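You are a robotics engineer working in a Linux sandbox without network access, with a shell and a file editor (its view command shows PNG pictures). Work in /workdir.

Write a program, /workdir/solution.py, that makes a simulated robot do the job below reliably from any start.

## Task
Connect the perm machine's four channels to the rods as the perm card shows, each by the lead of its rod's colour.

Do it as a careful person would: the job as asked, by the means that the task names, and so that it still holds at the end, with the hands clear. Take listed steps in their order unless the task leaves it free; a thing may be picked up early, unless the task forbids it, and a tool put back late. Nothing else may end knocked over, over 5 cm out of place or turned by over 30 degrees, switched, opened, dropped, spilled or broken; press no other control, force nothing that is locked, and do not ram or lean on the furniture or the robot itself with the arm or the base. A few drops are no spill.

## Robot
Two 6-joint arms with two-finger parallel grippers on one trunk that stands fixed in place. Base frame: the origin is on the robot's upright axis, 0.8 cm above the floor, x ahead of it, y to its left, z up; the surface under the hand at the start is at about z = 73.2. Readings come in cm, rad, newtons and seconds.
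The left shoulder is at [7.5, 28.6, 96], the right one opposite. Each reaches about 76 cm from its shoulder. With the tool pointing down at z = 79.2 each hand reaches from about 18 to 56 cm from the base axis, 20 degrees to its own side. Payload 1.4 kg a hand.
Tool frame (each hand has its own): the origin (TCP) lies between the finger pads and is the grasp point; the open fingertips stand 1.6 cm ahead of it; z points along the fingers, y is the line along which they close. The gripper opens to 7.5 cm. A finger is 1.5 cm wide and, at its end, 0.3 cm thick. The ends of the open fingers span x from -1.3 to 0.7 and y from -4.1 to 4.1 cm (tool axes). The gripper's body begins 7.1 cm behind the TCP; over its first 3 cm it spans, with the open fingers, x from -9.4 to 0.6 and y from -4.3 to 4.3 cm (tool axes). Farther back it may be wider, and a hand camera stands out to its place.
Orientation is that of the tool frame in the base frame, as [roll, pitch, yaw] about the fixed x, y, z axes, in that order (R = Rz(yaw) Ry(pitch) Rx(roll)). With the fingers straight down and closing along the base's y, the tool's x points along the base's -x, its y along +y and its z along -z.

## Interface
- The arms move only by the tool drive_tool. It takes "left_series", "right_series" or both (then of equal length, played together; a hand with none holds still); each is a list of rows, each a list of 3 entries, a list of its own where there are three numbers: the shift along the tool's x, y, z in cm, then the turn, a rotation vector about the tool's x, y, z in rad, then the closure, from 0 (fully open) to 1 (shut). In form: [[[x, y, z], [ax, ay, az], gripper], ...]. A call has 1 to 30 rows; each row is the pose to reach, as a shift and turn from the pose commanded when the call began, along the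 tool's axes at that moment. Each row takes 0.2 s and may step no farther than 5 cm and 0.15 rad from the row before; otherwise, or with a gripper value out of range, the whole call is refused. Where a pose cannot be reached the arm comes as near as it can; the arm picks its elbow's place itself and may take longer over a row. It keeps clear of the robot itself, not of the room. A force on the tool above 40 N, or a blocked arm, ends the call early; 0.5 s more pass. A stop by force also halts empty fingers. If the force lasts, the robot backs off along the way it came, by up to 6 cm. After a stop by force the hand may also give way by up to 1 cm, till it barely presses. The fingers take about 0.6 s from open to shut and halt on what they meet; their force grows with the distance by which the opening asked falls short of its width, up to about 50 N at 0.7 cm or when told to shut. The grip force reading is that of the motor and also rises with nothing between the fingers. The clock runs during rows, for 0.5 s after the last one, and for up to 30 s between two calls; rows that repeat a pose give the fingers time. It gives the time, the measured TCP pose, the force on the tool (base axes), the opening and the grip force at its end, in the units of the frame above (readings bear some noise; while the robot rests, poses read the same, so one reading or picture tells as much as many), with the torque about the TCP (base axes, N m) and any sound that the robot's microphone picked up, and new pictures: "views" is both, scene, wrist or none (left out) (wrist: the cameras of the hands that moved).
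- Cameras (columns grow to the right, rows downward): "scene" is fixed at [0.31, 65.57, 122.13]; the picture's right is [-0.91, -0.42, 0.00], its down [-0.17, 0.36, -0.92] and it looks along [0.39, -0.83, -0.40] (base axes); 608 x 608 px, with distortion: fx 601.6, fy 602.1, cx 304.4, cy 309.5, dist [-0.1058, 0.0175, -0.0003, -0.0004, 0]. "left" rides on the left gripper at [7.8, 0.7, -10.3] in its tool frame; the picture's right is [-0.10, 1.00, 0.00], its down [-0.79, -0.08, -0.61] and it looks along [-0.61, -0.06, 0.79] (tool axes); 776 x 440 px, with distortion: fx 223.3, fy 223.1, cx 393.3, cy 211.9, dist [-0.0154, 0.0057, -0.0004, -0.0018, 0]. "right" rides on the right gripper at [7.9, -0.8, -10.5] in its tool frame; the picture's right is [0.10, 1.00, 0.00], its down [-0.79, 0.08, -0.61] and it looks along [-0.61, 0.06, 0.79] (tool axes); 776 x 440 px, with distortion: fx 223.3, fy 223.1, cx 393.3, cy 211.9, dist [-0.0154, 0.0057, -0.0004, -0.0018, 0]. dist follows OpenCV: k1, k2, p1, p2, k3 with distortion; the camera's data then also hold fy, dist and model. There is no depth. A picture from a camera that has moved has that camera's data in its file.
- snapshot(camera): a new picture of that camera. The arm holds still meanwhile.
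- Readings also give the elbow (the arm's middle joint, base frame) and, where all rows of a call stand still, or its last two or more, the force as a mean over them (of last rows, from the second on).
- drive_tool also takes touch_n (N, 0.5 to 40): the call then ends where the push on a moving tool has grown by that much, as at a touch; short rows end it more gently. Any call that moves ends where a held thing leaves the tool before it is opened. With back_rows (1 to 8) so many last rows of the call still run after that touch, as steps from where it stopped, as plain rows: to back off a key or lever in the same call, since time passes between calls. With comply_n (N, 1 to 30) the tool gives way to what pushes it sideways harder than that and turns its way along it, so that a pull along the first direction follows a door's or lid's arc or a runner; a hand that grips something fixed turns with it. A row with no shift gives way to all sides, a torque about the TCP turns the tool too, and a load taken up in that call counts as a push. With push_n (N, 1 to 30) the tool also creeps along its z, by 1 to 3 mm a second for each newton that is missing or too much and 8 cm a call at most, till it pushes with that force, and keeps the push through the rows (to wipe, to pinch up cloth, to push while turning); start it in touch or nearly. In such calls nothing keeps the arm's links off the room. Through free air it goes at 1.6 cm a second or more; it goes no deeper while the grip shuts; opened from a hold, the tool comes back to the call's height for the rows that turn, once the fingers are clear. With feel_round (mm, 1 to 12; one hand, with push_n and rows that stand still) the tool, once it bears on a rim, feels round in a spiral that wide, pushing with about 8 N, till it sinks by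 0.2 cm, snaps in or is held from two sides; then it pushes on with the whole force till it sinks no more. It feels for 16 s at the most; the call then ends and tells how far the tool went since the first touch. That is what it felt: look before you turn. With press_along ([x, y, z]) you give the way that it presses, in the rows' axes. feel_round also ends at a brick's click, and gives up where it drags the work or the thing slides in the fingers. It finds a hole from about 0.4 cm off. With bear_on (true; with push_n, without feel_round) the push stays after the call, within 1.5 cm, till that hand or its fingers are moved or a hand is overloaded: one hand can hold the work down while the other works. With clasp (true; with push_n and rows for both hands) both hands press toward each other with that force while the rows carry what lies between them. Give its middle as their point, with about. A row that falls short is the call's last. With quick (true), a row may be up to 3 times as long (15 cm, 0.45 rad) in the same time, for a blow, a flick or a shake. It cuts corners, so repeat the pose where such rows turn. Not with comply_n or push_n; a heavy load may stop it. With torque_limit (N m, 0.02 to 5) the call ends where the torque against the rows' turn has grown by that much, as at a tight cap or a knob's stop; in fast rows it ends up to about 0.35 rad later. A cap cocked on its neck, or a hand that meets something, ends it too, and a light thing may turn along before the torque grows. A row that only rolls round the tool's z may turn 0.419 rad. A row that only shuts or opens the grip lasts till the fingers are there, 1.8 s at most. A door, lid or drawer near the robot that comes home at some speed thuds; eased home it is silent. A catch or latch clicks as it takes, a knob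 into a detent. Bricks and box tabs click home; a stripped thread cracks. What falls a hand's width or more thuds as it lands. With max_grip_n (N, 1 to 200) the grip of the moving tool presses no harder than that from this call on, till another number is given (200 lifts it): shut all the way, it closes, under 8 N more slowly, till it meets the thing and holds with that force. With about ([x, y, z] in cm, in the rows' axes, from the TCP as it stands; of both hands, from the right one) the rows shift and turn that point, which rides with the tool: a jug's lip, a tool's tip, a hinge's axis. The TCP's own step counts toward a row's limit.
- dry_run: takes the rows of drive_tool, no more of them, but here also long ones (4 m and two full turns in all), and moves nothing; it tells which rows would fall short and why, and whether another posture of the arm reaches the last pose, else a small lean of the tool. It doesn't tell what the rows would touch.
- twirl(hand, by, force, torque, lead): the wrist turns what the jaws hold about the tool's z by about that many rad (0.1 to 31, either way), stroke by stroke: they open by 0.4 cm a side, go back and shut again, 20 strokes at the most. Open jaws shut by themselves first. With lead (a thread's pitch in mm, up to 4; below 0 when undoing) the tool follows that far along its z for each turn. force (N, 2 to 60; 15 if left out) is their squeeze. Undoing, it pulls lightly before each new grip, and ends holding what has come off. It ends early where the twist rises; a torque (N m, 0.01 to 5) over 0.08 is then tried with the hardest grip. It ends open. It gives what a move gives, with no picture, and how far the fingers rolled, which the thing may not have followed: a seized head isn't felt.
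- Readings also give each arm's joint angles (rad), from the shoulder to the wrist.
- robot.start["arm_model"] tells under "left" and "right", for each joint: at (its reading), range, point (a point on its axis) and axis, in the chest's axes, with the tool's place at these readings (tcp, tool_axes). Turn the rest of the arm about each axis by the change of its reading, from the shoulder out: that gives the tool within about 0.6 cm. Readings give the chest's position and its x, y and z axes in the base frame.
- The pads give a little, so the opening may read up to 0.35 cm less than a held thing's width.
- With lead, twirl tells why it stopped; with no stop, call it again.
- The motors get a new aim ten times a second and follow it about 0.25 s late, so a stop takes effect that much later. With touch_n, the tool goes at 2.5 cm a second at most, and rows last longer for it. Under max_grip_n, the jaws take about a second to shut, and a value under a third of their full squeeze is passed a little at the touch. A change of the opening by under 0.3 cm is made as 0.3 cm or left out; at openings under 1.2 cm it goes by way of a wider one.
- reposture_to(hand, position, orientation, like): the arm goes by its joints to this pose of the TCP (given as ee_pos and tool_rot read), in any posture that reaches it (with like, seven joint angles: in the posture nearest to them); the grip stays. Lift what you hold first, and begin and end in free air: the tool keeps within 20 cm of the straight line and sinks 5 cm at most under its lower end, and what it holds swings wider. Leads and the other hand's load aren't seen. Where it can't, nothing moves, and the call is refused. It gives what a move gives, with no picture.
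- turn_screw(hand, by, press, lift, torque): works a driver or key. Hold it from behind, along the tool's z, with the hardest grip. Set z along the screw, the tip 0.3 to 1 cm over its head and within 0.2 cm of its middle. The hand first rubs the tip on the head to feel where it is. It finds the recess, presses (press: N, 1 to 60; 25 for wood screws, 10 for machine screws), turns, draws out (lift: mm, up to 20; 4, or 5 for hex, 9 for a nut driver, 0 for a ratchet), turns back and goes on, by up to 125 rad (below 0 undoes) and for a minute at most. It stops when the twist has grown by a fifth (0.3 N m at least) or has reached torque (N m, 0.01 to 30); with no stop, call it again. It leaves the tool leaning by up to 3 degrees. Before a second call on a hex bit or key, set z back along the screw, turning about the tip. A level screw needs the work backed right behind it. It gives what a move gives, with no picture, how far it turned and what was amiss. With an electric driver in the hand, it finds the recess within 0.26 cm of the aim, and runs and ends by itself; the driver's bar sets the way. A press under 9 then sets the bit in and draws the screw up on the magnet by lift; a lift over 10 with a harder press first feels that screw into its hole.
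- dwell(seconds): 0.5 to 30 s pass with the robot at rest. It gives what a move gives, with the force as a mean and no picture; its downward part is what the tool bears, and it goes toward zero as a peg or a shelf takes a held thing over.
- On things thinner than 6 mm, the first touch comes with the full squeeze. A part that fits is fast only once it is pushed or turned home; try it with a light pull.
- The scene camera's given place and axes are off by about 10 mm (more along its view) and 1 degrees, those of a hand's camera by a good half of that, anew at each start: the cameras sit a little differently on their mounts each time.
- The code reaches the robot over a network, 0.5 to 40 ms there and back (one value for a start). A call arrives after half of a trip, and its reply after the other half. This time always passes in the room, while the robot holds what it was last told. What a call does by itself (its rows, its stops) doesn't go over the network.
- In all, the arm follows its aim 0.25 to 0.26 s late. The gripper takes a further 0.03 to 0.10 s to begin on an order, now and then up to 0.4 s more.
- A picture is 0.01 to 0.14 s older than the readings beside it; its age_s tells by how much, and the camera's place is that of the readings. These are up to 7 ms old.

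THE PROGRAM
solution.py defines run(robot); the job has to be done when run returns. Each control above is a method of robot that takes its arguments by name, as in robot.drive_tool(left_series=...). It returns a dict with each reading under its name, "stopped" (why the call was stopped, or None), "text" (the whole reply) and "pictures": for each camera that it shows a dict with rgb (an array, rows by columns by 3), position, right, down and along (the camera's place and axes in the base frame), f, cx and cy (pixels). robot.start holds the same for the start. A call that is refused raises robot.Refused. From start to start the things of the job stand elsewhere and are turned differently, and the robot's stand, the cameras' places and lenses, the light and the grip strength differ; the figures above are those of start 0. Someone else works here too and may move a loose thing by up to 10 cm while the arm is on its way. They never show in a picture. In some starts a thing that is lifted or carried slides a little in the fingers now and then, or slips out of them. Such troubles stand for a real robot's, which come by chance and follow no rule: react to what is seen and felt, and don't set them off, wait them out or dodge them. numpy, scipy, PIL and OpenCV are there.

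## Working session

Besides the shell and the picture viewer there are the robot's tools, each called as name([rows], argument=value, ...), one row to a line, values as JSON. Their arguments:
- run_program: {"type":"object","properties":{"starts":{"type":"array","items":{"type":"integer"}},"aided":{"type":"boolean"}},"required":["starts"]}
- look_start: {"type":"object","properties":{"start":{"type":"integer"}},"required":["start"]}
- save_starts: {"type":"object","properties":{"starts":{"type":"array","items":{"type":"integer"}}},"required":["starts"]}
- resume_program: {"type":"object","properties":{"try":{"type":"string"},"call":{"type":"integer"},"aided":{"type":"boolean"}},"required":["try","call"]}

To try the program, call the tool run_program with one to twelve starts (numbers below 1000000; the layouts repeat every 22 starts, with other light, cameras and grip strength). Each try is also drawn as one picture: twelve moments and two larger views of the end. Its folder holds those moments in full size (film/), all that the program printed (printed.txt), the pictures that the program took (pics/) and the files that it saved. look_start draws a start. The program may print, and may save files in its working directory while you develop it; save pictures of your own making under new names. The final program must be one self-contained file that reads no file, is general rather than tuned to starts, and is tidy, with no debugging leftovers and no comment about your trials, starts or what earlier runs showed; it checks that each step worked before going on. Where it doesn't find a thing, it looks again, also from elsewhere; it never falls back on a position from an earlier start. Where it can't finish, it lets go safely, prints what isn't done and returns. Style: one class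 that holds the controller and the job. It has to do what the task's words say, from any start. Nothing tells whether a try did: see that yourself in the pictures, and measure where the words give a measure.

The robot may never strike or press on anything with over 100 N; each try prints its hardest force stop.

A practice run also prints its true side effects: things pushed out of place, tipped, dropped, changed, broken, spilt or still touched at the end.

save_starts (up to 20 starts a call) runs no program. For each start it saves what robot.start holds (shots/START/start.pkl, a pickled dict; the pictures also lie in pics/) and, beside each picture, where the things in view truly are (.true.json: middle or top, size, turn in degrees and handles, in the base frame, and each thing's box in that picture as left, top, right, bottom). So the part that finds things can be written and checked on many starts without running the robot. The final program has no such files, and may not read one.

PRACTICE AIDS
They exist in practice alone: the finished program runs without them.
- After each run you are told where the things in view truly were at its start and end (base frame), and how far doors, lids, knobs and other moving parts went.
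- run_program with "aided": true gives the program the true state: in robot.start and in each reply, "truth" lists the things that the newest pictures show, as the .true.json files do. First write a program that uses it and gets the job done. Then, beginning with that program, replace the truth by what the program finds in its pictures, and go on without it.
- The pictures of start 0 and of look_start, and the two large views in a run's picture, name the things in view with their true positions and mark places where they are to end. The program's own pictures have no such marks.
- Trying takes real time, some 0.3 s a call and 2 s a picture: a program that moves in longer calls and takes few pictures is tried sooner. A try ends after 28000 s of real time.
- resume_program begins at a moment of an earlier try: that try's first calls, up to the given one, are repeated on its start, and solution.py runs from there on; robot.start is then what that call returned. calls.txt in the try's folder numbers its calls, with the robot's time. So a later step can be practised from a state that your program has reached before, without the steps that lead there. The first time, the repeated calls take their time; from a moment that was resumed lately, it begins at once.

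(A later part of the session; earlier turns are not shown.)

```bash
cd /workdir; wc -l src/*.py dev/*.py; cat src/00_head.py src/10_arm.py src/15_travel.py
```

```text
   176 src/00_head.py
   160 src/10_arm.py
    60 src/15_travel.py
    93 src/20_filter.py
   215 src/30_pictures.py
    71 src/40_leads.py
    76 src/50_survey.py
   107 src/60_plan.py
   219 src/70_handle.py
    48 src/80_job.py
    42 dev/base.py
    48 dev/cal.py
    24 dev/e1.py
    25 dev/e2.py
    25 dev/e3.py
    15 dev/ed.py
    64 dev/fing.py
    83 dev/geo.py
    28 dev/kin.py
    13 dev/mk.py
    32 dev/off.py
    13 dev/reach.py
    22 dev/t1.py
    14 dev/t10.py
    21 dev/t11.py
    23 dev/t12.py
    19 dev/t13.py
    31 dev/t14.py
    11 dev/t2.py
    13 dev/t3.py
    36 dev/t4.py
    41 dev/t5.py
    16 dev/t6.py
    18 dev/t7.py
    14 dev/t8.py
    13 dev/t9.py
    17 dev/u.py
    42 dev/vis.py
    65 dev/wrap.py
    46 dev/x1.py
    44 dev/x2.py
    58 dev/x3.py
  2201 total
"""Wire the perm machine's four channels to the rods as the perm card shows.

Lengths are in cm. A pose is (origin, axes). The hand frame sits at the TCP with z from the
fingertips to the wrist and x away from the camera. The machine's and the holder's frames sit
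under the middle of their fronts with x along the sockets; a plug's sits in the middle of its
body with x along its pin.

One Kalman filter holds the arms' joint errors, the camera mounts, the table's height and the
poses of the things. It is fed by fitting the things' outlines to the hand cameras' pictures.
"""
import itertools
from types import SimpleNamespace

import cv2
import numpy as np
from scipy import ndimage
from scipy.spatial.transform import Rotation

SIDE = {"left": 1, "right": -1}
COLOURS = ("red", "green", "blue", "yellow")
TONES = {"light": (.33, .33, .33), "dark": (-.33, -.33, -.33), "red": (.8, -1., 0.),
         "green": (-.9, 1., 0.), "blue": (-.8, 0., 1.), "yellow": (.35, .45, -1.)}
UNITS = ("machine", "holder")

# The parts.
UNIT_HEIGHT = {"machine": 11.7, "holder": 6.7}
UNIT_WIDTH, UNIT_DEPTH = 20.6, 12.
SOCKETS = np.array([(0, y, 4.05) for y in (7.2, 2.4, -2.4, -7.2)])
RING_RADIUS, CAP_RADIUS, CAP_DEPTH = .81, 1.59, 1.31
BAND = ((-9.97, 9.97), (1.89, 6.62))
DISPLAY = ((-9.44, -2.10), (7.90, 10.88))
PLUG_HALF = np.array([1.36, .68, .68])
PLUG_ROUNDING, PIN, BOOT, CORD = .28, 1.38, 1.08, 42.

# The hand. FINGER_EDGE is a finger's outline as its camera sees it, y from the pad outward.
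TOOL_TO_HAND = np.diag([-1., 1., -1.])
FINGER_EDGE = np.array([(-.65, 2.26, 5.4), (-.63, 2.18, 4.62), (-.63, .68, 1.02), (-.64, .21, -1.63),
                        (-.54, -.03, -1.76), (.68, -.07, -1.56), (3.97, .09, 2.2)])
FINGER = np.array([(x, y, z) for x, thick, z in [
    (-.6, .3, -1.75), (.7, .3, -1.56), (-.63, .7, 1), (-.63, 1.5, 3), (-.65, 2.3, 5.4), (1.9, .6, -.4),
    (3.2, .9, .9), (5.2, 1.5, 2.3), (7.3, 2, 3.6), (9.4, 2.3, 4.8)] for y in (0, thick)])
HOUSING = np.array([(x, side * y, z) for side in (1, -1) for x, y, z in [
    (0, 4.5, 7), (4.5, 4.5, 7), (9.4, 4.5, 7), (9.4, 0, 7), (0, 4.5, 10), (9.4, 4.5, 10),
    (-9.3, 2.2, 9), (-6.5, 2.2, 11), (-10.5, 2.2, 11.5), (1, 3, 15), (9, 5, 13), (11, 5, 18), (2, 4, 24)]])
FULL_OPENING, GRASP_OPENING, HELD_OPENING = 7.5, 2.7, 1.3
WORK_TILT = 45

# The arm, from the shoulder out.
JOINTS = [0, 1, 3, 4, 5, 6]
STIFFNESS = np.array([80., 80., 80., 10., 10., 10.])
FLEX = np.array([.001, .001, .001, .009, .009, .009])
PLAY = np.array([.0035, .0015, .001, .0015, .0025, .0025])

# Where each quantity lies in the filter's state.
SLOTS = {name: slice(6 * i, 6 * i + 6) for i, name in enumerate(
    [(kind, hand) for hand in SIDE for kind in ("offset", "play", "mount")]
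    + ["machine", "holder", "plug", "held"])}
TABLE = 6 * len(SLOTS)
UP = np.array([0., 0., 1.])
WIDE_SEARCH = (7, 6, 5, 4, 3, 2, 2)
LYING_SPREAD = (1., 1., .15, .3, .06, .1)


def turn(vector):
    return cv2.Rodrigues(np.array(vector, float))[0]


def turn_vector(axes):
    return Rotation.from_matrix(axes).as_rotvec()


def axes_of(yaw, pitch=0., roll=0.):
    return turn([0, 0, yaw]) @ turn([0, pitch, 0]) @ turn([roll, 0, 0])


def compose(a, b):
    return a[0] + a[1] @ b[0], a[1] @ b[1]


def invert(a):
    return -a[1].T @ a[0], a[1].T


def place(pose, points):
    return np.asarray(points, float) @ pose[1].T + pose[0]


def lattice(*axes):
    return np.array(list(itertools.product(*axes)), float)


def norm(vectors):
    return np.linalg.norm(vectors, axis=-1)


def disc(centre, radius):
    angles = np.linspace(0, 2 * np.pi, 32, endpoint=False)
    return centre + radius * np.c_[0 * angles, np.cos(angles), np.sin(angles)]


def rounded_box(half, radius):
    ways = lattice(*[(0, .5, 1)] * 3)
    ways = ways[ways.max(1) == 1]
    corner = half - radius + radius * ways / norm(ways)[:, None]
    return np.vstack([corner * signs for signs in lattice(*[(-1, 1)] * 3)])


def box_distance(points, low, high):
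    beyond = np.maximum(low - points, points - high)
    return norm(np.maximum(beyond, 0)) + np.minimum(beyond.max(-1), 0)


def shifted(pose, shift):
    return pose[0] + shift, pose[1]


def heading(pose):
    return np.arctan2(pose[1][1, 0], pose[1][0, 0])


def level(pose):
    return pose[0], axes_of(heading(pose))


def grip(tilt, backward=False):
    """The hand's pose in the frame of a lying plug, with the fingertips just off the table."""
    axes = axes_of(np.pi * backward, -np.radians(tilt))
    tips = FINGER[[0, 2]] @ axes.T
    return np.array([-tips[:, 0].mean(), 0, .15 - PLUG_HALF[2] - tips[:, 2].min()]), axes


def sample(image, pixels):
    pixels = np.asarray(pixels, np.float32)
    grid = pixels.reshape(-1, *pixels.shape[-2:])
    values = cv2.remap(image, grid[..., 0], grid[..., 1], cv2.INTER_LINEAR)
    return values.reshape(pixels.shape[:-1] + image.shape[2:])


PLUG_BODY = rounded_box(PLUG_HALF, PLUG_ROUNDING)
PLUG_BOOT = np.vstack([disc([-PLUG_HALF[0], 0, 0], .42), disc([-PLUG_HALF[0] - BOOT, 0, 0], .3)])
PIN_TIP = np.array([PLUG_HALF[0] + PIN, 0, 0])
HOME_DEPTH = 1.2
CELL = .2
TABLE_GRID = np.stack(np.meshgrid(np.arange(14, 80, CELL), np.arange(-64, 64, CELL), 0), -1)[:, :, 0]


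class Trouble(Exception):
    """A step didn't work."""


class PermJob:
    """The controller and the job."""

    def __init__(self, robot):
        self.robot = robot
        self.reading = robot.start
        self.arms = {hand: self.build_arm(hand) for hand in SIDE}
        self.state = np.zeros(TABLE + 1)
        self.covariance = np.zeros((TABLE + 1, TABLE + 1))
        self.state[TABLE], self.covariance[TABLE, TABLE] = 74., 1.5 ** 2
        for hand in SIDE:
            self.assume(("offset", hand), 0, [.02, .03, .03, .045, .04, .06])
            self.assume(("play", hand), 0, PLAY)
            self.assume(("mount", hand), 0, [.4, .4, .8, .008, .008, .008])
        self.known = set()
        self.card = None
        self.rods = None
        self.seated = {}
        self.holding = None
        self.at_work = set(SIDE)
        self.colour = None
        self.loose = []
        self.cords = None
        self.sounds = ""
        self.attempts = []

    # ------------------------------------------------------------------ kinematics

    def build_arm(self, hand):
        start = self.robot.start
        model, picture = start["arm_model"][hand], start["pictures"][hand]
        chest = np.array(start["chest position"], float)
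        axes = np.array(model["axis"], float)[JOINTS]
        tool = Rotation.from_matrix(np.array(model["tool_axes"]).T).as_matrix()
        rest = chest + model["tcp"], tool @ TOOL_TO_HAND
        lens = np.array([picture[way] for way in ("right", "down", "along")]).T
        camera = np.array(picture["position"], float), Rotation.from_matrix(lens).as_matrix()
        angles = np.array(model["at"], float)[JOINTS]
        return SimpleNamespace(
            zero=angles, rest=rest, limits=np.array(model["range"], float)[JOINTS].T,
            points=chest + np.array(model["point"])[JOINTS], axes=axes / norm(axes)[:, None],
            camera=compose(invert(rest), camera), command=angles.copy(), closure=0.,
            sag=np.zeros(6), load=np.zeros(6), friction=np.array([.008, .018, .016, .013, .014, .008]))

    def links(self, hand, angles):
        """The hand's pose, and a point on each joint's axis and its direction."""
        arm = self.arms[hand]
        moved, points, axes = (np.zeros(3), np.eye(3)), [], []
        for point, axis, change in zip(arm.points, arm.axes, angles - arm.zero):
            points.append(moved[0] + moved[1] @ point)
            axes.append(moved[1] @ axis)
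            step = turn(axis * change)
            moved = compose(moved, (point - step @ point, step))
        return compose(moved, arm.rest), np.array(points), np.array(axes)

    def jacobian(self, hand, angles, at=(0, 0, 0)):
        pose, points, axes = self.links(hand, angles)
        return np.vstack([np.cross(axes, place(pose, at) - points).T, axes.T])

    def motors(self, hand):
        return np.array(self.reading[hand + "_joint angles"], float)[JOINTS]

    def droop(self, hand, angles):
        """How far each joint bends past its motor under the arm's weight and its push."""
        pose, points, axes = self.links(hand, angles)
        masses = np.array([0, 1.5, 1., .45, .4, .75])
        middles = np.vstack([(points[:-1] + points[1:]) / 2, place(pose, [4, 0, 9])])
        weight = [-.0981 * masses[i:] @ np.cross(axes[i], middles[i:] - points[i])[:, 2] for i in range(6)]
        return FLEX * (weight - .75 * self.arms[hand].load)

    def joint_error(self, hand, state):
        return state[SLOTS["offset", hand]] + state[SLOTS["play", hand]]

    def true_angles(self, hand, motors=None):
        motors = self.motors(hand) if motors is None else motors
        return motors + self.droop(hand, motors) + self.joint_error(hand, self.state)

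    def hand_pose(self, hand, motors=None):
        return self.links(hand, self.true_angles(hand, motors))[0]

    def reach(self, hand, pose, seed=None, margin=.04):
        """Motor angles that truly put the hand at a pose, or None."""
        arm = self.arms[hand]
        if seed is None:
            outward = pose[0] - arm.points[0]
            bearing = np.arctan2(outward[1], outward[0])
            across = axes_of(-bearing) @ pose[1][:, 1]
            roll = np.arctan2(-across[0], across[1])
            seed = np.array([-SIDE[hand] * bearing, .7, 1.8, .3, 1.57, SIDE[hand] * roll])
        low, high = arm.limits[0] + margin, arm.limits[1] - margin
        motors = np.clip(seed, low, high)
        error = self.true_angles(hand, motors) - motors
        for _ in range(16):
            at, points, axes = self.links(hand, motors + error)
            miss = np.r_[pose[0] - at[0], 20 * turn_vector(pose[1] @ at[1].T)]
            if norm(miss) < .005:
                return motors
            slopes = np.c_[np.cross(axes, at[0] - points), 20 * axes]
            step = np.linalg.solve(slopes @ slopes.T + .1 * np.eye(6), slopes @ miss)
            motors = np.clip(motors + step * min(1, .5 / abs(step).max()), low, high)
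        return None

    # ------------------------------------------------------------------ motion

    def take(self, reply):
        """Keep a reply's readings; a joint that has moved may lie anywhere in its play."""
        before = {hand: self.motors(hand) for hand in SIDE}
        self.reading = reply
        self.sounds += str(reply.get("heard") or "")
        for hand in SIDE:
            kept = np.exp(-abs(self.motors(hand) - before[hand]) / .01 - .02)
            slot = SLOTS["play", hand]
            self.state[slot] *= kept
            self.covariance[slot] *= kept[:, None]
            self.covariance[:, slot] *= kept
            self.loosen(("play", hand), PLAY * np.sqrt(1 - kept ** 2))

    def drive(self, hand, commands, hold=0):
        """Send joint commands, one a row. False if the robot cut them short."""
        arm = self.arms[hand]
        rows, last = [], arm.command
        for command in list(commands) + [commands[-1]] * hold:
            shift, axes = compose(invert(self.links(hand, last)[0]), self.links(hand, command)[0])
            count = int(max(norm(shift) / 4.5, norm(turn_vector(axes)) / .135)) + 1
            rows += list(np.linspace(last, command, count + 1)[1:])
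            last = command
        while rows:
            origin, series = invert(self.links(hand, arm.command)[0]), []
            while rows and len(series) < 30 and (not series or norm(series[-1][1]) < 2.5):
                arm.command = rows.pop(0)
                shift, axes = compose(origin, self.links(hand, arm.command)[0])
                series.append([(TOOL_TO_HAND @ shift).tolist(),
                               (TOOL_TO_HAND @ turn_vector(axes)).tolist(), arm.closure])
            self.take(self.robot.drive_tool(**{hand + "_series": series}))
            if self.reading["stopped"] or "out of reach" in self.reading["text"]:
                arm.command, arm.load = self.motors(hand), np.zeros(6)
                return False
        return True

    def follow(self, hand, path, hold=4, learn=True, bias=0.):
        """Take the motors along a path, leading each by its friction."""
        arm = self.arms[hand]
        last, way, commands = self.motors(hand), np.zeros(6), []
        run = np.zeros(6)
        for angles in path:
            step = angles - last
            run = np.where(step * run > 0, run + step, np.where(step == 0, run, step))
            way = np.clip(way + step / .0015, -1, 1)
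            commands.append(angles + arm.sag + way * arm.friction)
            last = angles
        if not self.drive(hand, np.array(commands) + bias, hold):
            return False
        if learn and hold:
            short = np.clip(last - self.motors(hand), -.008, .008) * (abs(run) > .02)
            arm.sag += .2 * short
            arm.friction = np.clip(arm.friction + .2 * short * way, .002, .06)
        return True

    def line(self, hand, start, pose, speed):
        """Motor angles along a straight line that eases to its end, or None."""
        begin = self.hand_pose(hand, start)
        shift, spin = pose[0] - begin[0], turn_vector(pose[1] @ begin[1].T)
        count = int(max(norm(shift) / (.2 * speed), norm(spin) / .09)) + 2
        path = [start]
        for part in np.sin(np.linspace(0, np.pi / 2, count + 1)[1:]):
            path.append(self.reach(hand, (begin[0] + part * shift, turn(part * spin) @ begin[1]), path[-1], .01))
            if path[-1] is None:
                return None
        return path[1:]

    def slide(self, hand, pose, speed=6., hold=4, learn=True):
        path = self.line(hand, self.motors(hand), pose, speed)
        return path is not None and self.follow(hand, path, hold, learn)

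    @staticmethod
    def swing(start, goal):
        count = int(abs(goal - start).max() / .08) + 3
        return [start + part * (goal - start) for part in np.sin(np.linspace(0, np.pi / 2, count)[1:]) ** 2]

    def set_opening(self, hand, opening, hold=4):
        self.arms[hand].closure = float(1 - opening / FULL_OPENING)
        return self.drive(hand, [self.arms[hand].command], hold)

    def opening(self, hand):
        return self.reading[hand + "_width"]

    def hand_points(self, opening, loaded=False):
        finger = FINGER + [0, opening / 2, 0]
        plug = place(self.pose("held"), lattice((-2.5, 0, PIN_TIP[0]), (-.6, .6), (-.6, .6)))
        return np.vstack([finger, finger * [1, -1, 1], HOUSING] + [plug] * loaded)

    def clearance(self, points):
        """How far points stay from the units, the seated plugs, the card and the robot's trunk."""
        gaps = [box_distance(points, np.array([-20, -36, 0]), np.array([14, 36, 93])).min()]
        for unit in self.known:
            boxes = [self.unit_box(unit)[[0, -1]]]
            boxes += [SOCKETS[index] + [(-4.5, -.7, -4), (0, .7, .7)] for name, index in self.seated if name == unit]
            if unit == "holder":
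                boxes.append(np.array([(15, -26, 0), (45, 26, 28)]))
            local = place(invert(self.pose(unit)), points)
            gaps += [box_distance(local, *box).min() for box in boxes]
        return min(gaps)

    def route(self, hand, start, goal):
        """A way between two postures that keeps clear of things, or None."""
        points = self.hand_points(self.opening(hand), self.holding == hand)
        ends = [self.hand_pose(hand, motors) for motors in (start, goal)]
        for lift, back in ((7.5, 0), (8, 5), (12, 0), (12, 8), (17, 0), (17, 8), (22, 3)):
            legs = []
            for motors, pose in zip((start, goal), ends):
                rise = max(0, self.state[TABLE] + lift - pose[0][2])
                shift = np.array([-np.clip(pose[0][0] - 34, 0, back), 0, rise])
                legs.append(self.line(hand, motors, shifted(pose, shift), 10) if norm(shift) > .5 else [motors])
            if None in legs:
                continue
            path = legs[0] + self.swing(legs[0][-1], legs[1][-1]) + legs[1][-2::-1] + [goal]
            poses = [ends[0]] + [self.hand_pose(hand, motors) for motors in path]
            gaps = np.array([min(self.clearance(cloud), cloud[:, 2].min() - self.state[TABLE] - 1.5)
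                             for cloud in (place(pose, points) for pose in poses)])
            places = np.array([pose[0] for pose in poses])
            wanted = np.minimum(*(gaps[end] - .3 + .2 * norm(places - places[end]) for end in (0, -1)))
            if (gaps > np.minimum(wanted, 2)).all():
                return path
        return None

    def travel(self, hand, pose, hold=4):
        """Take a hand to a pose, with the other one out of its way."""
        goal = self.reach(hand, pose)
        if goal is None:
            return False
        for other in self.at_work - {hand}:
            self.park(other)
        self.at_work.add(hand)
        path = self.route(hand, self.motors(hand), goal)
        return path is not None and self.follow(hand, path, hold)

    def park(self, hand):
        goal = self.reach(hand, (np.array([28, 50 * SIDE[hand], 99]), axes_of(0, -.15)))
        for _ in range(3):
            path = self.route(hand, self.motors(hand), goal)
            if path is not None and self.follow(hand, path, 0):
                self.at_work.discard(hand)
                return
            self.slide(hand, shifted(self.hand_pose(hand), [-2, 0, 4]))
        raise Trouble(f"the {hand} hand can't get out of the way")
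```

```bash
cd /workdir; cat src/20_filter.py src/30_pictures.py
```

```text
    # ------------------------------------------------------------------ the filter

    def assume(self, name, values, spread):
        slot = SLOTS[name]
        self.state[slot] = values
        self.covariance[slot] = 0
        self.covariance[:, slot] = 0
        self.loosen(name, spread)

    def loosen(self, name, spread):
        self.covariance[SLOTS[name], SLOTS[name]] += np.diag(np.square(spread))

    def assume_pose(self, name, pose, spread):
        origin = pose[0] - (0 if name == "held" else self.state[TABLE] * UP)
        self.assume(name, np.r_[origin, Rotation.from_matrix(pose[1]).as_euler("ZYX")], spread)

    def pose(self, name, state=None):
        """A thing's pose in the base frame; that of the held plug in the hand frame."""
        state = self.state if state is None else state
        values = state[SLOTS[name]]
        return values[:3] + (0 if name == "held" else state[TABLE] * UP), axes_of(*values[3:])

    def camera(self, shot, frame=None, state=None):
        """The pose of a shot's camera in a thing's frame, the hand's, or the base frame."""
        state = self.state if state is None else state
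        mount = state[SLOTS["mount", shot.hand]]
        pose = compose(self.arms[shot.hand].camera, (mount[:3], turn(mount[3:])))
        if frame not in ("hand", "held"):
            pose = compose(self.links(shot.hand, shot.angles + self.joint_error(shot.hand, state))[0], pose)
        return pose if frame in (None, "hand") else compose(invert(self.pose(frame, state)), pose)

    def sensitivity(self, shot, frame, state):
        """How the camera shifts and turns in that frame with each entry of the state."""
        origin, axes = self.camera(shot, frame, state)
        slopes = np.zeros((6, len(state)))
        names = [("mount", shot.hand)] + [frame] * (frame != "hand")
        if frame not in ("hand", "held"):
            names.append(("offset", shot.hand))
        for i in np.r_[(TABLE, *(SLOTS[name] for name in names))]:
            moved = self.camera(shot, frame, state + 1e-5 * (np.arange(len(state)) == i))
            spin = moved[1] @ axes.T
            slopes[:, i] = np.r_[moved[0] - origin, spin[2, 1], spin[0, 2], spin[1, 0]] / 1e-5
        slopes[:, SLOTS["play", shot.hand]] = slopes[:, SLOTS["offset", shot.hand]]
        return slopes

    def correct(self, shot, frame, state, points, normals, offsets, weights):
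        """One Kalman step on how far model points lie off in the picture, along their normals."""
        camera = self.camera(shot, frame, state)
        here = self.project(shot, camera, points)
        pull = np.stack([((self.project(shot, camera, points + 1e-3 * way) - here) * normals).sum(1) / 1e-3
                         for way in np.eye(3)], 1)
        rows = -np.c_[pull, np.cross(points - camera[0], pull)]
        slopes = self.sensitivity(shot, frame, state)
        information = rows.T @ (rows * weights[:, None]) @ slopes
        spread = self.covariance @ slopes.T
        gain = spread @ np.linalg.inv(np.eye(6) + information @ spread)
        covariance = self.covariance - gain @ information @ self.covariance
        change = gain @ (rows.T @ (weights * offsets) + information @ (state - self.state))
        moved = slopes @ change
        surprise = moved @ np.linalg.solve(slopes @ spread + 1e-10 * np.eye(6), moved)
        return self.state + change, (covariance + covariance.T) / 2, surprise

    def explain(self, shot, frame, points, pixels):
        """The likeliest state that puts points of a thing near these pixels."""
        guess = self.state
        for _ in range(4):
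            miss = pixels - self.project(shot, self.camera(shot, frame, guess), points)
            guess = self.correct(shot, frame, guess, np.repeat(points, 2, 0), np.tile(np.eye(2), (len(points), 1)),
                                 miss.ravel(), np.full(miss.size, .3))[0]
        return guess

    def fit(self, shot, frame, state=None, radii=(5, 4, 3, 2, 2)):
        """Fit a thing's outlines to a shot's edges; nothing is kept until the fit is accepted."""
        state = self.state if state is None else state
        result = SimpleNamespace(match=0., surprise=0., count=0)
        for radius in radii:
            camera = self.camera(shot, frame, state)
            points, normals, tones, noise = self.outlines(shot, frame, state)
            if len(points) < 12:
                return SimpleNamespace(match=0., surprise=0., count=0)
            offsets, found = self.find_edges(shot, self.project(shot, camera, points), normals, tones, radius)
            weights = found / (1 + (offsets / (.45 * radius)) ** 2) ** 2 / noise ** 2
            state, covariance, surprise = self.correct(shot, frame, state, points, normals, offsets, weights)
            result = SimpleNamespace(state=state, covariance=covariance, surprise=surprise, count=len(points),
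                                     match=np.mean(found & (abs(offsets) < 1.)))
        return result

    def accept(self, result, match=.65, surprise=40):
        if result.match < match or result.surprise > surprise:
            return False
        self.state, self.covariance = result.state, result.covariance
        return True

    # ------------------------------------------------------------------ pictures

    def look(self, hand):
        """A new picture, white-balanced on the grey gripper."""
        picture = self.robot.snapshot(camera=hand)["pictures"][hand]
        motors = self.motors(hand)
        shot = SimpleNamespace(
            hand=hand, angles=motors + self.droop(hand, motors), opening=self.opening(hand),
            rgb=np.asarray(picture["rgb"], np.float32), holding=self.holding == hand,
            focal=np.array([picture["f"], picture.get("fy", picture["f"])]),
            centre=np.array([picture["cx"], picture["cy"]]), dist=np.array(picture.get("dist", np.zeros(5))))
        housing = lattice([-.6], np.linspace(-2.5, 2.5, 30), np.linspace(6.5, 8, 10))
        grey = sample(shot.rgb, self.project(shot, self.camera(shot, "hand"), housing)).mean(0) + 1
        shot.rgb = shot.rgb * np.clip(grey.mean() / grey, .75, 1.35).astype(np.float32)
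        shot.smooth = cv2.GaussianBlur(shot.rgb, (0, 0), 1.2)
        shot.masks = self.colour_masks(cv2.GaussianBlur(shot.rgb, (0, 0), .6))
        return shot

    @staticmethod
    def project(shot, camera, points):
        seen = (points - camera[0]) @ camera[1]
        depth = np.maximum(seen[..., 2], .3)
        x, y = seen[..., 0] / depth, seen[..., 1] / depth
        k1, k2, p1, p2, k3 = shot.dist
        square = np.minimum(x * x + y * y, 6)
        gain = 1 + square * (k1 + square * (k2 + square * k3)) + np.clip(2 * (p1 * y + p2 * x), -.1, .1)
        return np.stack([x * gain + p2 * square, y * gain + p1 * square], -1) * shot.focal + shot.centre

    @staticmethod
    def colour_masks(rgb):
        hue, strength, value = np.moveaxis(cv2.cvtColor(rgb, cv2.COLOR_RGB2HSV), -1, 0)
        masks = {"red": (strength > .52) & ((hue < 14) | (hue > 335)),
                 "yellow": (strength > .58) & (hue > 30) & (hue < 66),
                 "green": (strength > .33) & (hue > 85) & (hue < 165),
                 "blue": (strength > .42) & (hue > 200) & (hue < 245)}
        return {colour: np.float32(mask & (value > 28)) for colour, mask in masks.items()}

    def clear_view(self, shot, frame=None, state=None, units=False):
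        """Where the view of a thing isn't blocked by the hand, by plugs or by the units."""
        solids = []
        if frame != "hand":
            camera, half = self.camera(shot, "hand", state), shot.opening / 2
            wide = max(4.5, half + 2.3)
            solids += [(camera, lattice((-.7, 1.2), (-wide, wide), (5.2, 6))),
                       (camera, lattice((0, 6), (-4.5, 4.5), (6, 12)))]
            if frame != "held":
                finger = np.vstack([FINGER_EDGE, [(7, 0, 5.4), (-.6, 0, 5.4), (-.6, 0, 1)]]) + [0, half, 0]
                solids += [(camera, finger[part] * [1, side, 1]) for side in (1, -1)
                           for part in ([0, 1, 2, 6, 7, 8, 9], [2, 3, 4, 5, 6, 9])]
        if frame in ("plug", "held"):
            camera = self.camera(shot, frame, state)
            if camera[0][0] < 0:
                solids.append((camera, PLUG_BOOT))
        elif frame != "hand":
            cameras = [self.camera(shot, "held", state)] * shot.holding
            cameras += [compose(invert(self.seat(index)), self.camera(shot, unit, state))
                        for unit, index in self.seated]
            solids += [(camera, part) for camera in cameras for part in (PLUG_BODY, PLUG_BOOT)]
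        if units:
            solids += [(self.camera(shot, unit, state), self.unit_box(unit)) for unit in self.known]
        clear = np.ones(shot.rgb.shape[:2], np.uint8)
        for camera, points in solids:
            points = points[(points - camera[0]) @ camera[1][:, 2] > .5]
            if len(points) > 2:
                cv2.fillConvexPoly(clear, cv2.convexHull(np.int32(self.project(shot, camera, points).round())), 0)
        return cv2.erode(clear, np.ones((5, 5), np.uint8)).astype(np.float32)

    @staticmethod
    def seat(index, gap=0.):
        """The pose, in its unit, of a plug that lacks `gap` of being home."""
        return SOCKETS[index] - [PLUG_HALF[0] + gap, 0, 0], np.eye(3)

    @staticmethod
    def unit_box(unit):
        return lattice((0, UNIT_DEPTH), (-UNIT_WIDTH / 2, UNIT_WIDTH / 2), (0, UNIT_HEIGHT[unit]))

    def shapes(self, shot, frame, camera):
        """A thing's outlines as (corner points, tone inside, error of an edge in pixels)."""
        if frame == "hand":
            edge = FINGER_EDGE + [0, shot.opening / 2, 0]
            return [(edge[::-1], "dark", 1.2), (edge * [1, -1, 1], "dark", 1.2)]
        if frame == "machine":
            solids = [(disc(socket, RING_RADIUS), "light", .6) for socket in SOCKETS]
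            solids += [(lattice([0], *panel), "dark", .8) for panel in (BAND, DISPLAY)]
        elif frame == "holder":
            solids = [(np.vstack([disc(socket + [x, 0, 0], CAP_RADIUS) for x in (0, CAP_DEPTH)]), colour, 1.)
                      for socket, colour in zip(SOCKETS, self.rods)]
        else:
            solids = [(PLUG_BODY, self.colour, .9)]
        shapes = []
        for points, tone, noise in solids:
            rim = cv2.convexHull(np.float32(self.project(shot, camera, points)), returnPoints=False).ravel()
            shapes.append((points[np.r_[rim, rim[0]]], tone, noise))
        return shapes

    def outlines(self, shot, frame, state):
        """The visible points of those outlines, with their outward normals, tones and errors."""
        camera = self.camera(shot, frame, state)
        rows = []
        for corners, tone, noise in self.shapes(shot, frame, camera):
            run = np.r_[0, np.cumsum(norm(np.diff(self.project(shot, camera, corners), axis=0)))]
            stops = np.linspace(1, run[-1] - 1, int(np.clip(run[-1] / 2, 16, 150)))
            before, points, after = (np.stack([np.interp(stops + step, run, c) for c in corners.T], 1)
                                     for step in (-.7, 0, .7))
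            along = self.project(shot, camera, after) - self.project(shot, camera, before)
            normals = along[:, ::-1] * [1, -1] / (norm(along)[:, None] + 1e-9)
            rows.append(np.c_[points, normals, np.tile([*TONES[tone], noise], (len(points), 1))])
        rows = np.vstack(rows)
        rows = rows[sample(self.clear_view(shot, frame, state), self.project(shot, camera, rows[:, :3])) > .99]
        return rows[:, :3], rows[:, 3:5], rows[:, 5:8], rows[:, 8]

    @staticmethod
    def find_edges(shot, pixels, normals, tones, radius):
        """How far along each normal the tone drops most steeply, and whether it drops at all."""
        steps = np.arange(-radius - 2, radius + 2.1, .5)
        profiles = sample(shot.rgb, pixels[:, None] + steps[:, None] * normals[:, None])
        drops = -2 * ndimage.gaussian_filter1d((profiles * tones[:, None]).sum(2), 1.6, order=1, mode="nearest")
        peaks = (drops == ndimage.maximum_filter1d(drops, 3)) & (abs(steps) <= radius + .5)
        scores = peaks * drops * np.exp(-.5 * (steps / radius) ** 2)
        best = np.clip(scores.argmax(1), 1, len(steps) - 2)
        before, top, after = (drops[np.arange(len(best)), best + step] for step in (-1, 0, 1))
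        offsets = steps[best] + .25 * (before - after) / np.minimum(before - 2 * top + after, -1e-6)
        found = (scores.max(1) > 0) & (top > 2.5)
        return np.where(found, offsets, 0), found

    def best_shift(self, shot, frame, shifts, gap=2.5):
        """The shift of a thing, in its own frame, that puts its outlines on the most contrast, and its score."""
        points, normals, tones, _ = self.outlines(shot, frame, self.state)
        if len(points) < 8:
            return np.zeros(3), 0.
        few = slice(None, None, len(points) // 60 + 1)
        pixels = self.project(shot, self.camera(shot, frame), points[few] + shifts[:, None])
        step = sample(shot.smooth, pixels - gap * normals[few]) - sample(shot.smooth, pixels + gap * normals[few])
        scores = np.tanh((step * tones[few]).sum(2) / 50).mean(1)
        return shifts[scores.argmax()], scores.max()

    def calibrate_mount(self, shot):
        """Find how the camera sits on the hand from the open fingers."""
        lens = self.arms[shot.hand].camera[1]
        across = np.arange(-1.6, 1.61, .2)
        shift = self.best_shift(shot, "hand", lattice(across, across, np.arange(-3, 3.1, .3)) @ lens.T, 3)[0]
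        guess = self.state.copy()
        guess[SLOTS["mount", shot.hand]][:3] -= shift @ lens
        return self.accept(self.fit(shot, "hand", guess), .8)

    # ------------------------------------------------------------------ machine, holder and card

    @staticmethod
    def front_pattern(unit, scale):
        """What a unit's front looks like, and the unit's points at the pattern's corners."""
        top = 11.45 if unit == "machine" else 6.65
        y, z = np.meshgrid(np.arange(10.3, -10.31, -1 / scale), np.arange(top, 1.05, -1 / scale))
        aside = abs(y[..., None] - SOCKETS[:, 1]).min(-1)
        radius = np.hypot(aside, z - SOCKETS[0, 2])
        pattern = 1. * (radius < CAP_RADIUS)
        if unit == "machine":
            pattern = np.ones_like(y)
            for (ys, zs), shade in ((BAND, .45), (DISPLAY, .15), (((0, 9.8), (7.75, 10.95)), .8)):
                pattern[(y > ys[0]) & (y < ys[1]) & (z > zs[0]) & (z < zs[1])] = shade
            pattern[(aside < .4) & (z > 4.85) & (z < 6.35)] = .7
            pattern[radius < RING_RADIUS] = .9
        corners = lattice([0], y[0, [0, -1]], z[[0, -1], 0])
        return cv2.GaussianBlur(pattern.astype(np.float32), (0, 0), .6), corners

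    def search_unit(self, shot, unit):
        """Find a unit anywhere before the robot by the pattern of its front."""
        scale = 2.5
        pattern, corners = self.front_pattern(unit, scale)
        image = shot.rgb.mean(2) / 128 if unit == "machine" else sum(shot.masks.values())
        image = cv2.GaussianBlur(image, (0, 0), 1)
        camera = self.camera(shot)
        y, z = np.meshgrid(np.arange(42, -42, -1 / scale), np.arange(19, -8, -1 / scale))
        spots = np.int32(lattice((0, pattern.shape[1] - 1), (0, pattern.shape[0] - 1)))
        grain = np.float32(np.indices(y.shape).sum(0) % 2 * .1)  # keeps blank areas from correlating
        hits = []
        for distance, yaw, roll in lattice(15 * 1.06 ** np.arange(22), (-.2, 0, .2), np.arange(-2, 3) * .06):
            middle = np.array([camera[0][0] + distance, camera[0][1], self.state[TABLE]])
            plane = place((middle, axes_of(yaw, 0, roll)), np.stack([0 * y, y, z], -1))
            scores = cv2.matchTemplate(sample(image, self.project(shot, camera, plane)) + grain, pattern,
                                       cv2.TM_CCOEFF_NORMED)
            row, column = np.unravel_index(scores.argmax(), scores.shape)
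            hits.append((scores[row, column], yaw, plane[row + spots[:, 1], column + spots[:, 0]]))
        saved = self.state.copy(), self.covariance.copy(), self.rods
        for _, yaw, spanned in sorted(hits, key=lambda hit: -hit[0])[:6]:
            self.assume(unit, [*spanned.mean(0)[:2], .02, yaw, 0, 0], [8, 8, .1, .3, .012, .01])
            guess = self.explain(shot, unit, corners, self.project(shot, camera, spanned))
            if unit == "holder" and saved[2] is None:
                caps = self.project(shot, self.camera(shot, unit, guess), np.array([disc(s, 1) for s in SOCKETS]))
                shares = np.array([sample(shot.masks[colour], caps).mean(1) for colour in COLOURS])
                self.rods = [COLOURS[i] for i in shares.argmax(0)]
                if len(set(self.rods)) < 4:
                    continue
            result = self.fit(shot, unit, guess, WIDE_SEARCH)
            if result.count > 60 and self.accept(result, .75):
                self.known.add(unit)
                return True
        self.state, self.covariance, self.rods = saved
        return False

    def track_unit(self, shot, unit):
        """Refine a unit's pose, if it shows where it is thought to be or near there."""
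        if unit not in self.known:
            return False
        result = self.fit(shot, unit)
        if result.count < 40:
            return False
        if self.accept(result, .8):
            return True
        across = np.arange(-4.2, 4.3, .3)
        shift = self.best_shift(shot, unit, lattice(np.arange(-3, 3.1), across, across))[0]
        corners = self.front_pattern(unit, 1)[1]
        guess = self.explain(shot, unit, corners, self.project(shot, self.camera(shot, unit), corners + shift))
        result = self.fit(shot, unit, guess, WIDE_SEARCH)
        return result.count >= 40 and self.accept(result, .7)
```

```bash
cd /workdir; cat src/40_leads.py src/50_survey.py src/60_plan.py
```

```text
    def read_card(self, shot):
        """The colours of the dots in the card's four lines, from the top, if they all show."""
        if "holder" not in self.known:
            return None
        y, z = np.meshgrid(np.arange(32, -32, -.2), np.arange(30, -4, -.2))
        pixels = self.project(shot, self.camera(shot, "holder"), np.stack([22 + .45 * z, y, z], -1))
        clear = sample(self.clear_view(shot, units=True), pixels)
        marks = []
        for colour in COLOURS:
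            inked = np.uint8(sample(shot.masks[colour], pixels) * clear > .4)
            _, _, sizes, middles = cv2.connectedComponentsWithStats(cv2.erode(inked, np.ones((5, 5), np.uint8)))
            marks.append(middles[1:][np.argsort(-sizes[1:, 4])[:4]])
        for choice in itertools.product(*marks):
            order = np.argsort([middle[1] for middle in choice])
            steps = np.diff(np.array(choice)[order], axis=0)
            across, down = steps.mean(0)
            if 12 < down < 32 and abs(across) < .6 * down and norm(steps - steps.mean(0)).max() < .25 * down:
                return [COLOURS[i] for i in order]
        return None

    # ------------------------------------------------------------------ leads

    def spot_plugs(self, shot, colours=COLOURS):
        """The plugs that a shot shows lying on the table."""
        camera = self.camera(shot)
        points = TABLE_GRID + (self.state[TABLE] + PLUG_HALF[2]) * UP
        pixels = self.project(shot, camera, points)
        depth = (points - camera[0]) @ camera[1][:, 2]
        steep = (camera[0] - points)[..., 2] > .25 * norm(camera[0] - points)
        scale = sample(self.clear_view(shot, units=True), pixels) * steep * np.maximum(depth, 0) / shot.focal[0]
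        plugs = []
        for self.colour in colours:
            inside = cv2.distanceTransform(np.uint8(shot.masks[self.colour]), cv2.DIST_L2, 5)
            thickness = np.maximum(sample(inside, pixels) - .4, 0) * scale
            labels, count = ndimage.label(thickness > .42)
            for label in range(1, min(count, 12) + 1):
                if .5 < thickness[labels == label].max() < 1.9:
                    plugs.append(self.measure_plug(shot, points[labels == label].mean(0)))
        return [plug for plug in plugs if plug]

    def measure_plug(self, shot, middle):
        """The pose of the plug whose body shows about here, or None if it isn't one."""
        guesses, near = [], np.arange(-.6, .61, .2)
        for yaw in np.arange(12) * np.pi / 12:
            self.assume_pose("plug", (middle, axes_of(yaw)), LYING_SPREAD)
            shift, score = self.best_shift(shot, "plug", lattice(near, near, [0]), 2)
            guesses.append((score, yaw, middle + axes_of(yaw) @ shift))
        score, yaw, middle = max(guesses, key=lambda guess: guess[0])
        if score < .25:
            return None
        ends = [self.cord_end(shot, (middle, axes_of(yaw + half))) for half in (0, np.pi)]
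        self.assume_pose("plug", (middle, axes_of(yaw + np.pi * np.argmax(ends))), LYING_SPREAD)
        result = self.fit(shot, "plug", radii=(3, 3, 2, 2))
        if result.match < .7 or result.surprise > 25:
            return None
        pose = self.pose("plug", result.state)
        pixels = self.project(shot, self.camera(shot, "plug", result.state), np.outer(np.linspace(-3, 3, 9), [1, 0, 0]))
        if sample(self.clear_view(shot), pixels).min() < .5:
            return None
        return SimpleNamespace(colour=self.colour, pose=pose, sure=abs(ends[0] - ends[1]),
                               quality=result.match / norm(self.camera(shot)[0] - pose[0]))

    def cord_end(self, shot, pose):
        """How much the back of a plug in this pose looks like a dark boot with a cord."""
        camera = compose(invert(pose), self.camera(shot))
        boot = self.project(shot, camera, lattice((-1.9, -2.1, -2.3), (-.15, 0, .15), [.1]))
        body = self.project(shot, camera, lattice((-.8, 0, .8), [0], [0]))
        dark = 1 - sample(shot.rgb, boot).max(1).mean() / (sample(shot.rgb, body).max(1).mean() + 1)
        cord = self.project(shot, camera, lattice((-2.8, -3.2, -3.6), np.linspace(-.4, .4, 7), [-.1]))
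        return np.clip(dark, -.2, .6) * 2 + sample(shot.masks[self.colour], cord).reshape(3, -1).max(1).mean()

    # ------------------------------------------------------------------ looking round

    def observe(self, hand):
        """Take a picture and bring the units' poses up to date with it."""
        shot = self.look(hand)
        shot.units = [unit for unit in UNITS if self.track_unit(shot, unit)]
        return shot

    def view(self, hand, frame, x, y, z, yaw, tilt):
        """Observe from a place given in a frame, with angles in degrees; None if the hand can't get there."""
        pose = compose(frame, (np.array([x, y, z]), axes_of(*np.radians([yaw, -tilt]))))
        return self.observe(hand) if self.travel(hand, pose) else None

    def survey(self):
        """Find the units, read the card, and learn each arm's errors from several views."""
        table = self.state[TABLE] * UP, np.eye(3)
        for hand, own in zip(SIDE, UNITS):
            side, calibrated = SIDE[hand], False
            for x, y, z, tilt in ((31, 14, 17, 28), (31, 2, 17, 35), (31, 28, 17, 35), (30, 8, 22, 40)):
                shot = self.view(hand, table, x, side * y, z, 0, tilt)
                if shot:
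                    calibrated = calibrated or self.calibrate_mount(shot)
                    seen = [unit for unit in UNITS if unit in shot.units or self.search_unit(shot, unit)]
                    if calibrated and own in seen:
                        break
            else:
                raise Trouble(f"the {hand} camera didn't find the {own}")
            self.arms[hand].closure = .9
            for x, y, z, yaw, tilt in ((-11, 0, 15, 0, 40), (-12, 9, 12, -25, 30), (-6, 0, 8, 0, 45),
                                       (-13, -9, 14, 30, 38), (-12, -12, 10, 60, 40), (-15, -4, 14, 0, 12)):
                shot = self.view(hand, self.pose(own), x, side * y, z, side * yaw, tilt)
                if shot:
                    for unit in set(UNITS) - self.known:
                        self.search_unit(shot, unit)
                    self.card = self.card or self.read_card(shot)
        for y, yaw in ((-10, -15), (8, 25), (-14, 0), (14, 15)):
            shot = not self.card and self.view("right", self.pose("holder"), -8, y, 16, yaw, 50)
            if shot:
                self.card = self.read_card(shot)
        if not self.card:
            raise Trouble("the card couldn't be read")

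    def bench(self):
        """A frame on the table between the two units' fronts."""
        return (self.pose("machine")[0] + self.pose("holder")[0]) / 2, np.eye(3)

    def scan(self, wanted):
        """Look over the table until the loose plugs of these colours are found."""
        first = min(self.at_work, default="left")
        other = "left" if first == "right" else "right"
        frame = self.bench()[0] * [0, 1, 1] + [self.bench()[0][0] / 2 + 9, 0, 0], np.eye(3)
        views = [(first, 0, 8, 15, 0, 8), (first, 0, -6, 13, -25, 22), (first, 0, 26, 14, 15, 10),
                 (other, 0, 20, 14, 0, 8), (other, 4, 34, 16, -30, 20), (other, -5, 0, 14, 30, 15),
                 (first, 4, 36, 16, -30, 20)]
        self.loose, covered = [], np.zeros(TABLE_GRID.shape[:2], bool)
        for number, (hand, x, y, z, yaw, tilt) in enumerate(views):
            self.arms[hand].closure = .9
            shot = self.view(hand, frame, x, y * SIDE[hand], z, yaw * SIDE[hand], tilt)
            if shot is None:
                continue
            for plug in self.spot_plugs(shot):
                twins = [old for old in self.loose if old.colour == plug.colour and norm(old.pose[0] - plug.pose[0]) < 3]
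                if all(plug.quality > old.quality for old in twins):
                    self.loose = [old for old in self.loose if not any(old is twin for twin in twins)] + [plug]
            pixels = self.project(shot, self.camera(shot), TABLE_GRID + (self.state[TABLE] + .3) * UP)
            covered |= sample(sum(shot.masks.values()) * self.clear_view(shot, units=True), pixels) > .4
            found = [plug.colour for plug in self.loose]
            if all(found.count(colour) >= len(self.open_sockets(colour)) for colour in (wanted if number else COLOURS)):
                break
        self.cords = cv2.distanceTransform(np.uint8(~covered), cv2.DIST_L2, 5) * CELL
        self.note("scan", number, " ".join(f"{p.colour[0]}({p.pose[0][0]:.1f},{p.pose[0][1]:.1f},{np.degrees(heading(p.pose)):.0f})" for p in self.loose))  #D

    def room(self, points):
        """How far points on the table lie from the nearest lead."""
        return sample(self.cords, (points - TABLE_GRID[0, 0])[..., :2] / CELL)

    # ------------------------------------------------------------------ planning

    def sockets(self, colour):
        return [("machine", self.card.index(colour)), ("holder", self.rods.index(colour))]

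    def open_sockets(self, colour):
        return [socket for socket in self.sockets(colour) if socket not in self.seated]

    def socket_pose(self, socket, depth):
        """The pose of a plug whose pin is this deep in a socket."""
        return compose(self.pose(socket[0]), self.seat(socket[1], PIN - depth))

    def push_torques(self, hand, motors, socket):
        """The joint torques for each newton of push along a socket."""
        return self.jacobian(hand, motors, (2, 0, -3.6))[:3].T @ self.pose(socket[0])[1][:, 0] / 100

    def serving_cost(self, hand, socket):
        """How awkward it is for a hand to push a plug into a socket; infinite if it can't."""
        motors = self.reach(hand, compose(self.socket_pose(socket, HOME_DEPTH + 2), grip(WORK_TILT)), margin=.12)
        if motors is None or motors[2] < .5:
            return np.inf
        pushing = motors + 22 * self.push_torques(hand, motors, socket) / STIFFNESS
        low, high = self.arms[hand].limits
        return motors[0] ** 2 if ((pushing > low + .1) & (pushing < high - .1)).all() else np.inf

    def grasp_cost(self, hand, pose, hold, plug):
        """How risky it is to take a plug in this pose with this hold; infinite if the hand can't."""
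        target = compose(level(pose), hold)
        motors = self.reach(hand, target, margin=.07)
        if motors is None or motors[2] < .4 or self.reach(hand, shifted(target, 6 * UP), motors, .06) is None:
            return np.inf
        points = place(target, self.hand_points(GRASP_OPENING))
        gap = self.clearance(points)
        others = [box_distance(place(invert(other.pose), points), -PLUG_HALF - [BOOT, 0, 0], PLUG_HALF + [PIN, 0, 0]).min()
                  for other in self.loose if other is not plug]
        return np.inf if gap < .3 else .5 / gap + 2 * np.clip(.5 - min(others, default=1), 0, 1)

    def tried(self, plug, key):
        return sum(old == key and norm(where - plug.pose[0]) < 5 for old, where in self.attempts)

    def staging(self, hand, hold, plug, socket):
        """The cost and the pose of the handiest clear spot from which a plug can go to its socket."""
        middle = self.bench()[0]
        spots = lattice(np.arange(max(30, middle[0] - 20), middle[0] + 4, 2.), middle[1] + np.arange(-38, 39, 2.),
                        np.radians(np.arange(-100, 101, 20)))
        ahead = np.c_[np.cos(spots[:, 2]), np.sin(spots[:, 2])]
        aside = ahead[:, ::-1] * [-1, 1]
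        room = np.min([self.room((spots[:, :2] + x * ahead + y * aside)[None])[0]
                       for x, y in ((-2, 0), (0, -1), (0, 1), (2, 0))], 0)
        moves = spots[:, :2] - plug.pose[0][:2]
        turning = abs((spots[:, 2] - heading(plug.pose) + np.pi) % (2 * np.pi) - np.pi)
        slack = np.maximum(-moves @ plug.pose[1][:2, 0], 0)
        costs = .7 * turning + .04 * norm(moves) + .05 * slack + np.maximum(1.5 - room, 0)
        for other in set(self.sockets(plug.colour)) & set(self.seated):
            anchor = place(self.socket_pose(other, HOME_DEPTH), [-5, 0, 0])[:2]
            costs[norm(spots[:, :2] - 5 * ahead - anchor) > CORD - 9] = np.inf
        servers = [server for server in SIDE if self.serving_cost(server, socket) < np.inf]
        for i in np.argsort(costs)[:700]:
            origin = np.array([*spots[i, :2], self.state[TABLE] + PLUG_HALF[2]])
            poses = [(origin, axes_of(spots[i, 2] + spring)) for spring in (0, .4, -.4)]
            if costs[i] < np.inf and any(
                    abs(spots[i, 2] - self.bearing(server, origin)) < 1.75
                    and all(self.grasp_cost(server, pose, grip(WORK_TILT), plug) < .6 for pose in poses[::-1])
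                    for server in servers) and self.grasp_cost(hand, poses[0], hold, plug) < .6:
                return costs[i], poses[0]
        return np.inf, None

    def bearing(self, hand, point):
        outward = point - self.arms[hand].points[0]
        return np.arctan2(outward[1], outward[0])

    def options(self, colour):
        """The ways to go on with a lead: plug an end in, or first lay it where that can be done."""
        sockets = self.open_sockets(colour)
        plugs = sorted((plug for plug in self.loose if plug.colour == colour), key=lambda plug: -plug.quality)
        plugs = sorted(plugs[:len(sockets)], key=lambda plug: -plug.pose[0][1])
        if len(plugs) == 1 and len(sockets) == 2 and heading(plugs[0].pose) < 0:
            sockets = sockets[1:]
        steps = []
        for (plug, socket), hand in itertools.product(zip(plugs, sockets), SIDE):
            cost = self.serving_cost(hand, socket) + self.grasp_cost(hand, plug.pose, grip(WORK_TILT), plug)
            steps.append(SimpleNamespace(cost=cost, hand=hand, plug=plug, socket=socket, direct=True,
                                         hold=grip(WORK_TILT), key=(colour, hand, "direct")))
            for tilt, backward in itertools.product((0, 20, 40), (False, True)):
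                cost = 2.5 + tilt / 200 + self.grasp_cost(hand, plug.pose, grip(tilt, backward), plug)
                steps.append(SimpleNamespace(cost=cost + .3 * self.bearing(hand, plug.pose[0]) ** 2, hand=hand, plug=plug,
                                             socket=socket, direct=False, hold=grip(tilt, backward),
                                             key=(colour, hand, tilt, backward)))
        for step in steps:
            step.cost += 1.2 * self.tried(step.plug, step.key)
        return [step for step in steps if step.cost < np.inf]

    def choose(self, colours):
        """The best next step. A lead that is begun comes first, then those whose plugs lie before the sockets."""
        steps = []
        for colour in colours:
            near = min((norm(place(self.pose(unit), SOCKETS) - plug.pose[0]).min()
                        for unit in UNITS for plug in self.loose if plug.colour == colour), default=0)
            for step in self.options(colour):
                step.cost += .35 * min(near, 16) - 4 * (len(self.open_sockets(colour)) == 1)
                steps.append(step)
        for step in sorted(steps, key=lambda step: step.cost):
            step.spot = None if step.direct else self.staging(step.hand, step.hold, step.plug, step.socket)[1]
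            if step.direct or step.spot:
                return step
        return None
```

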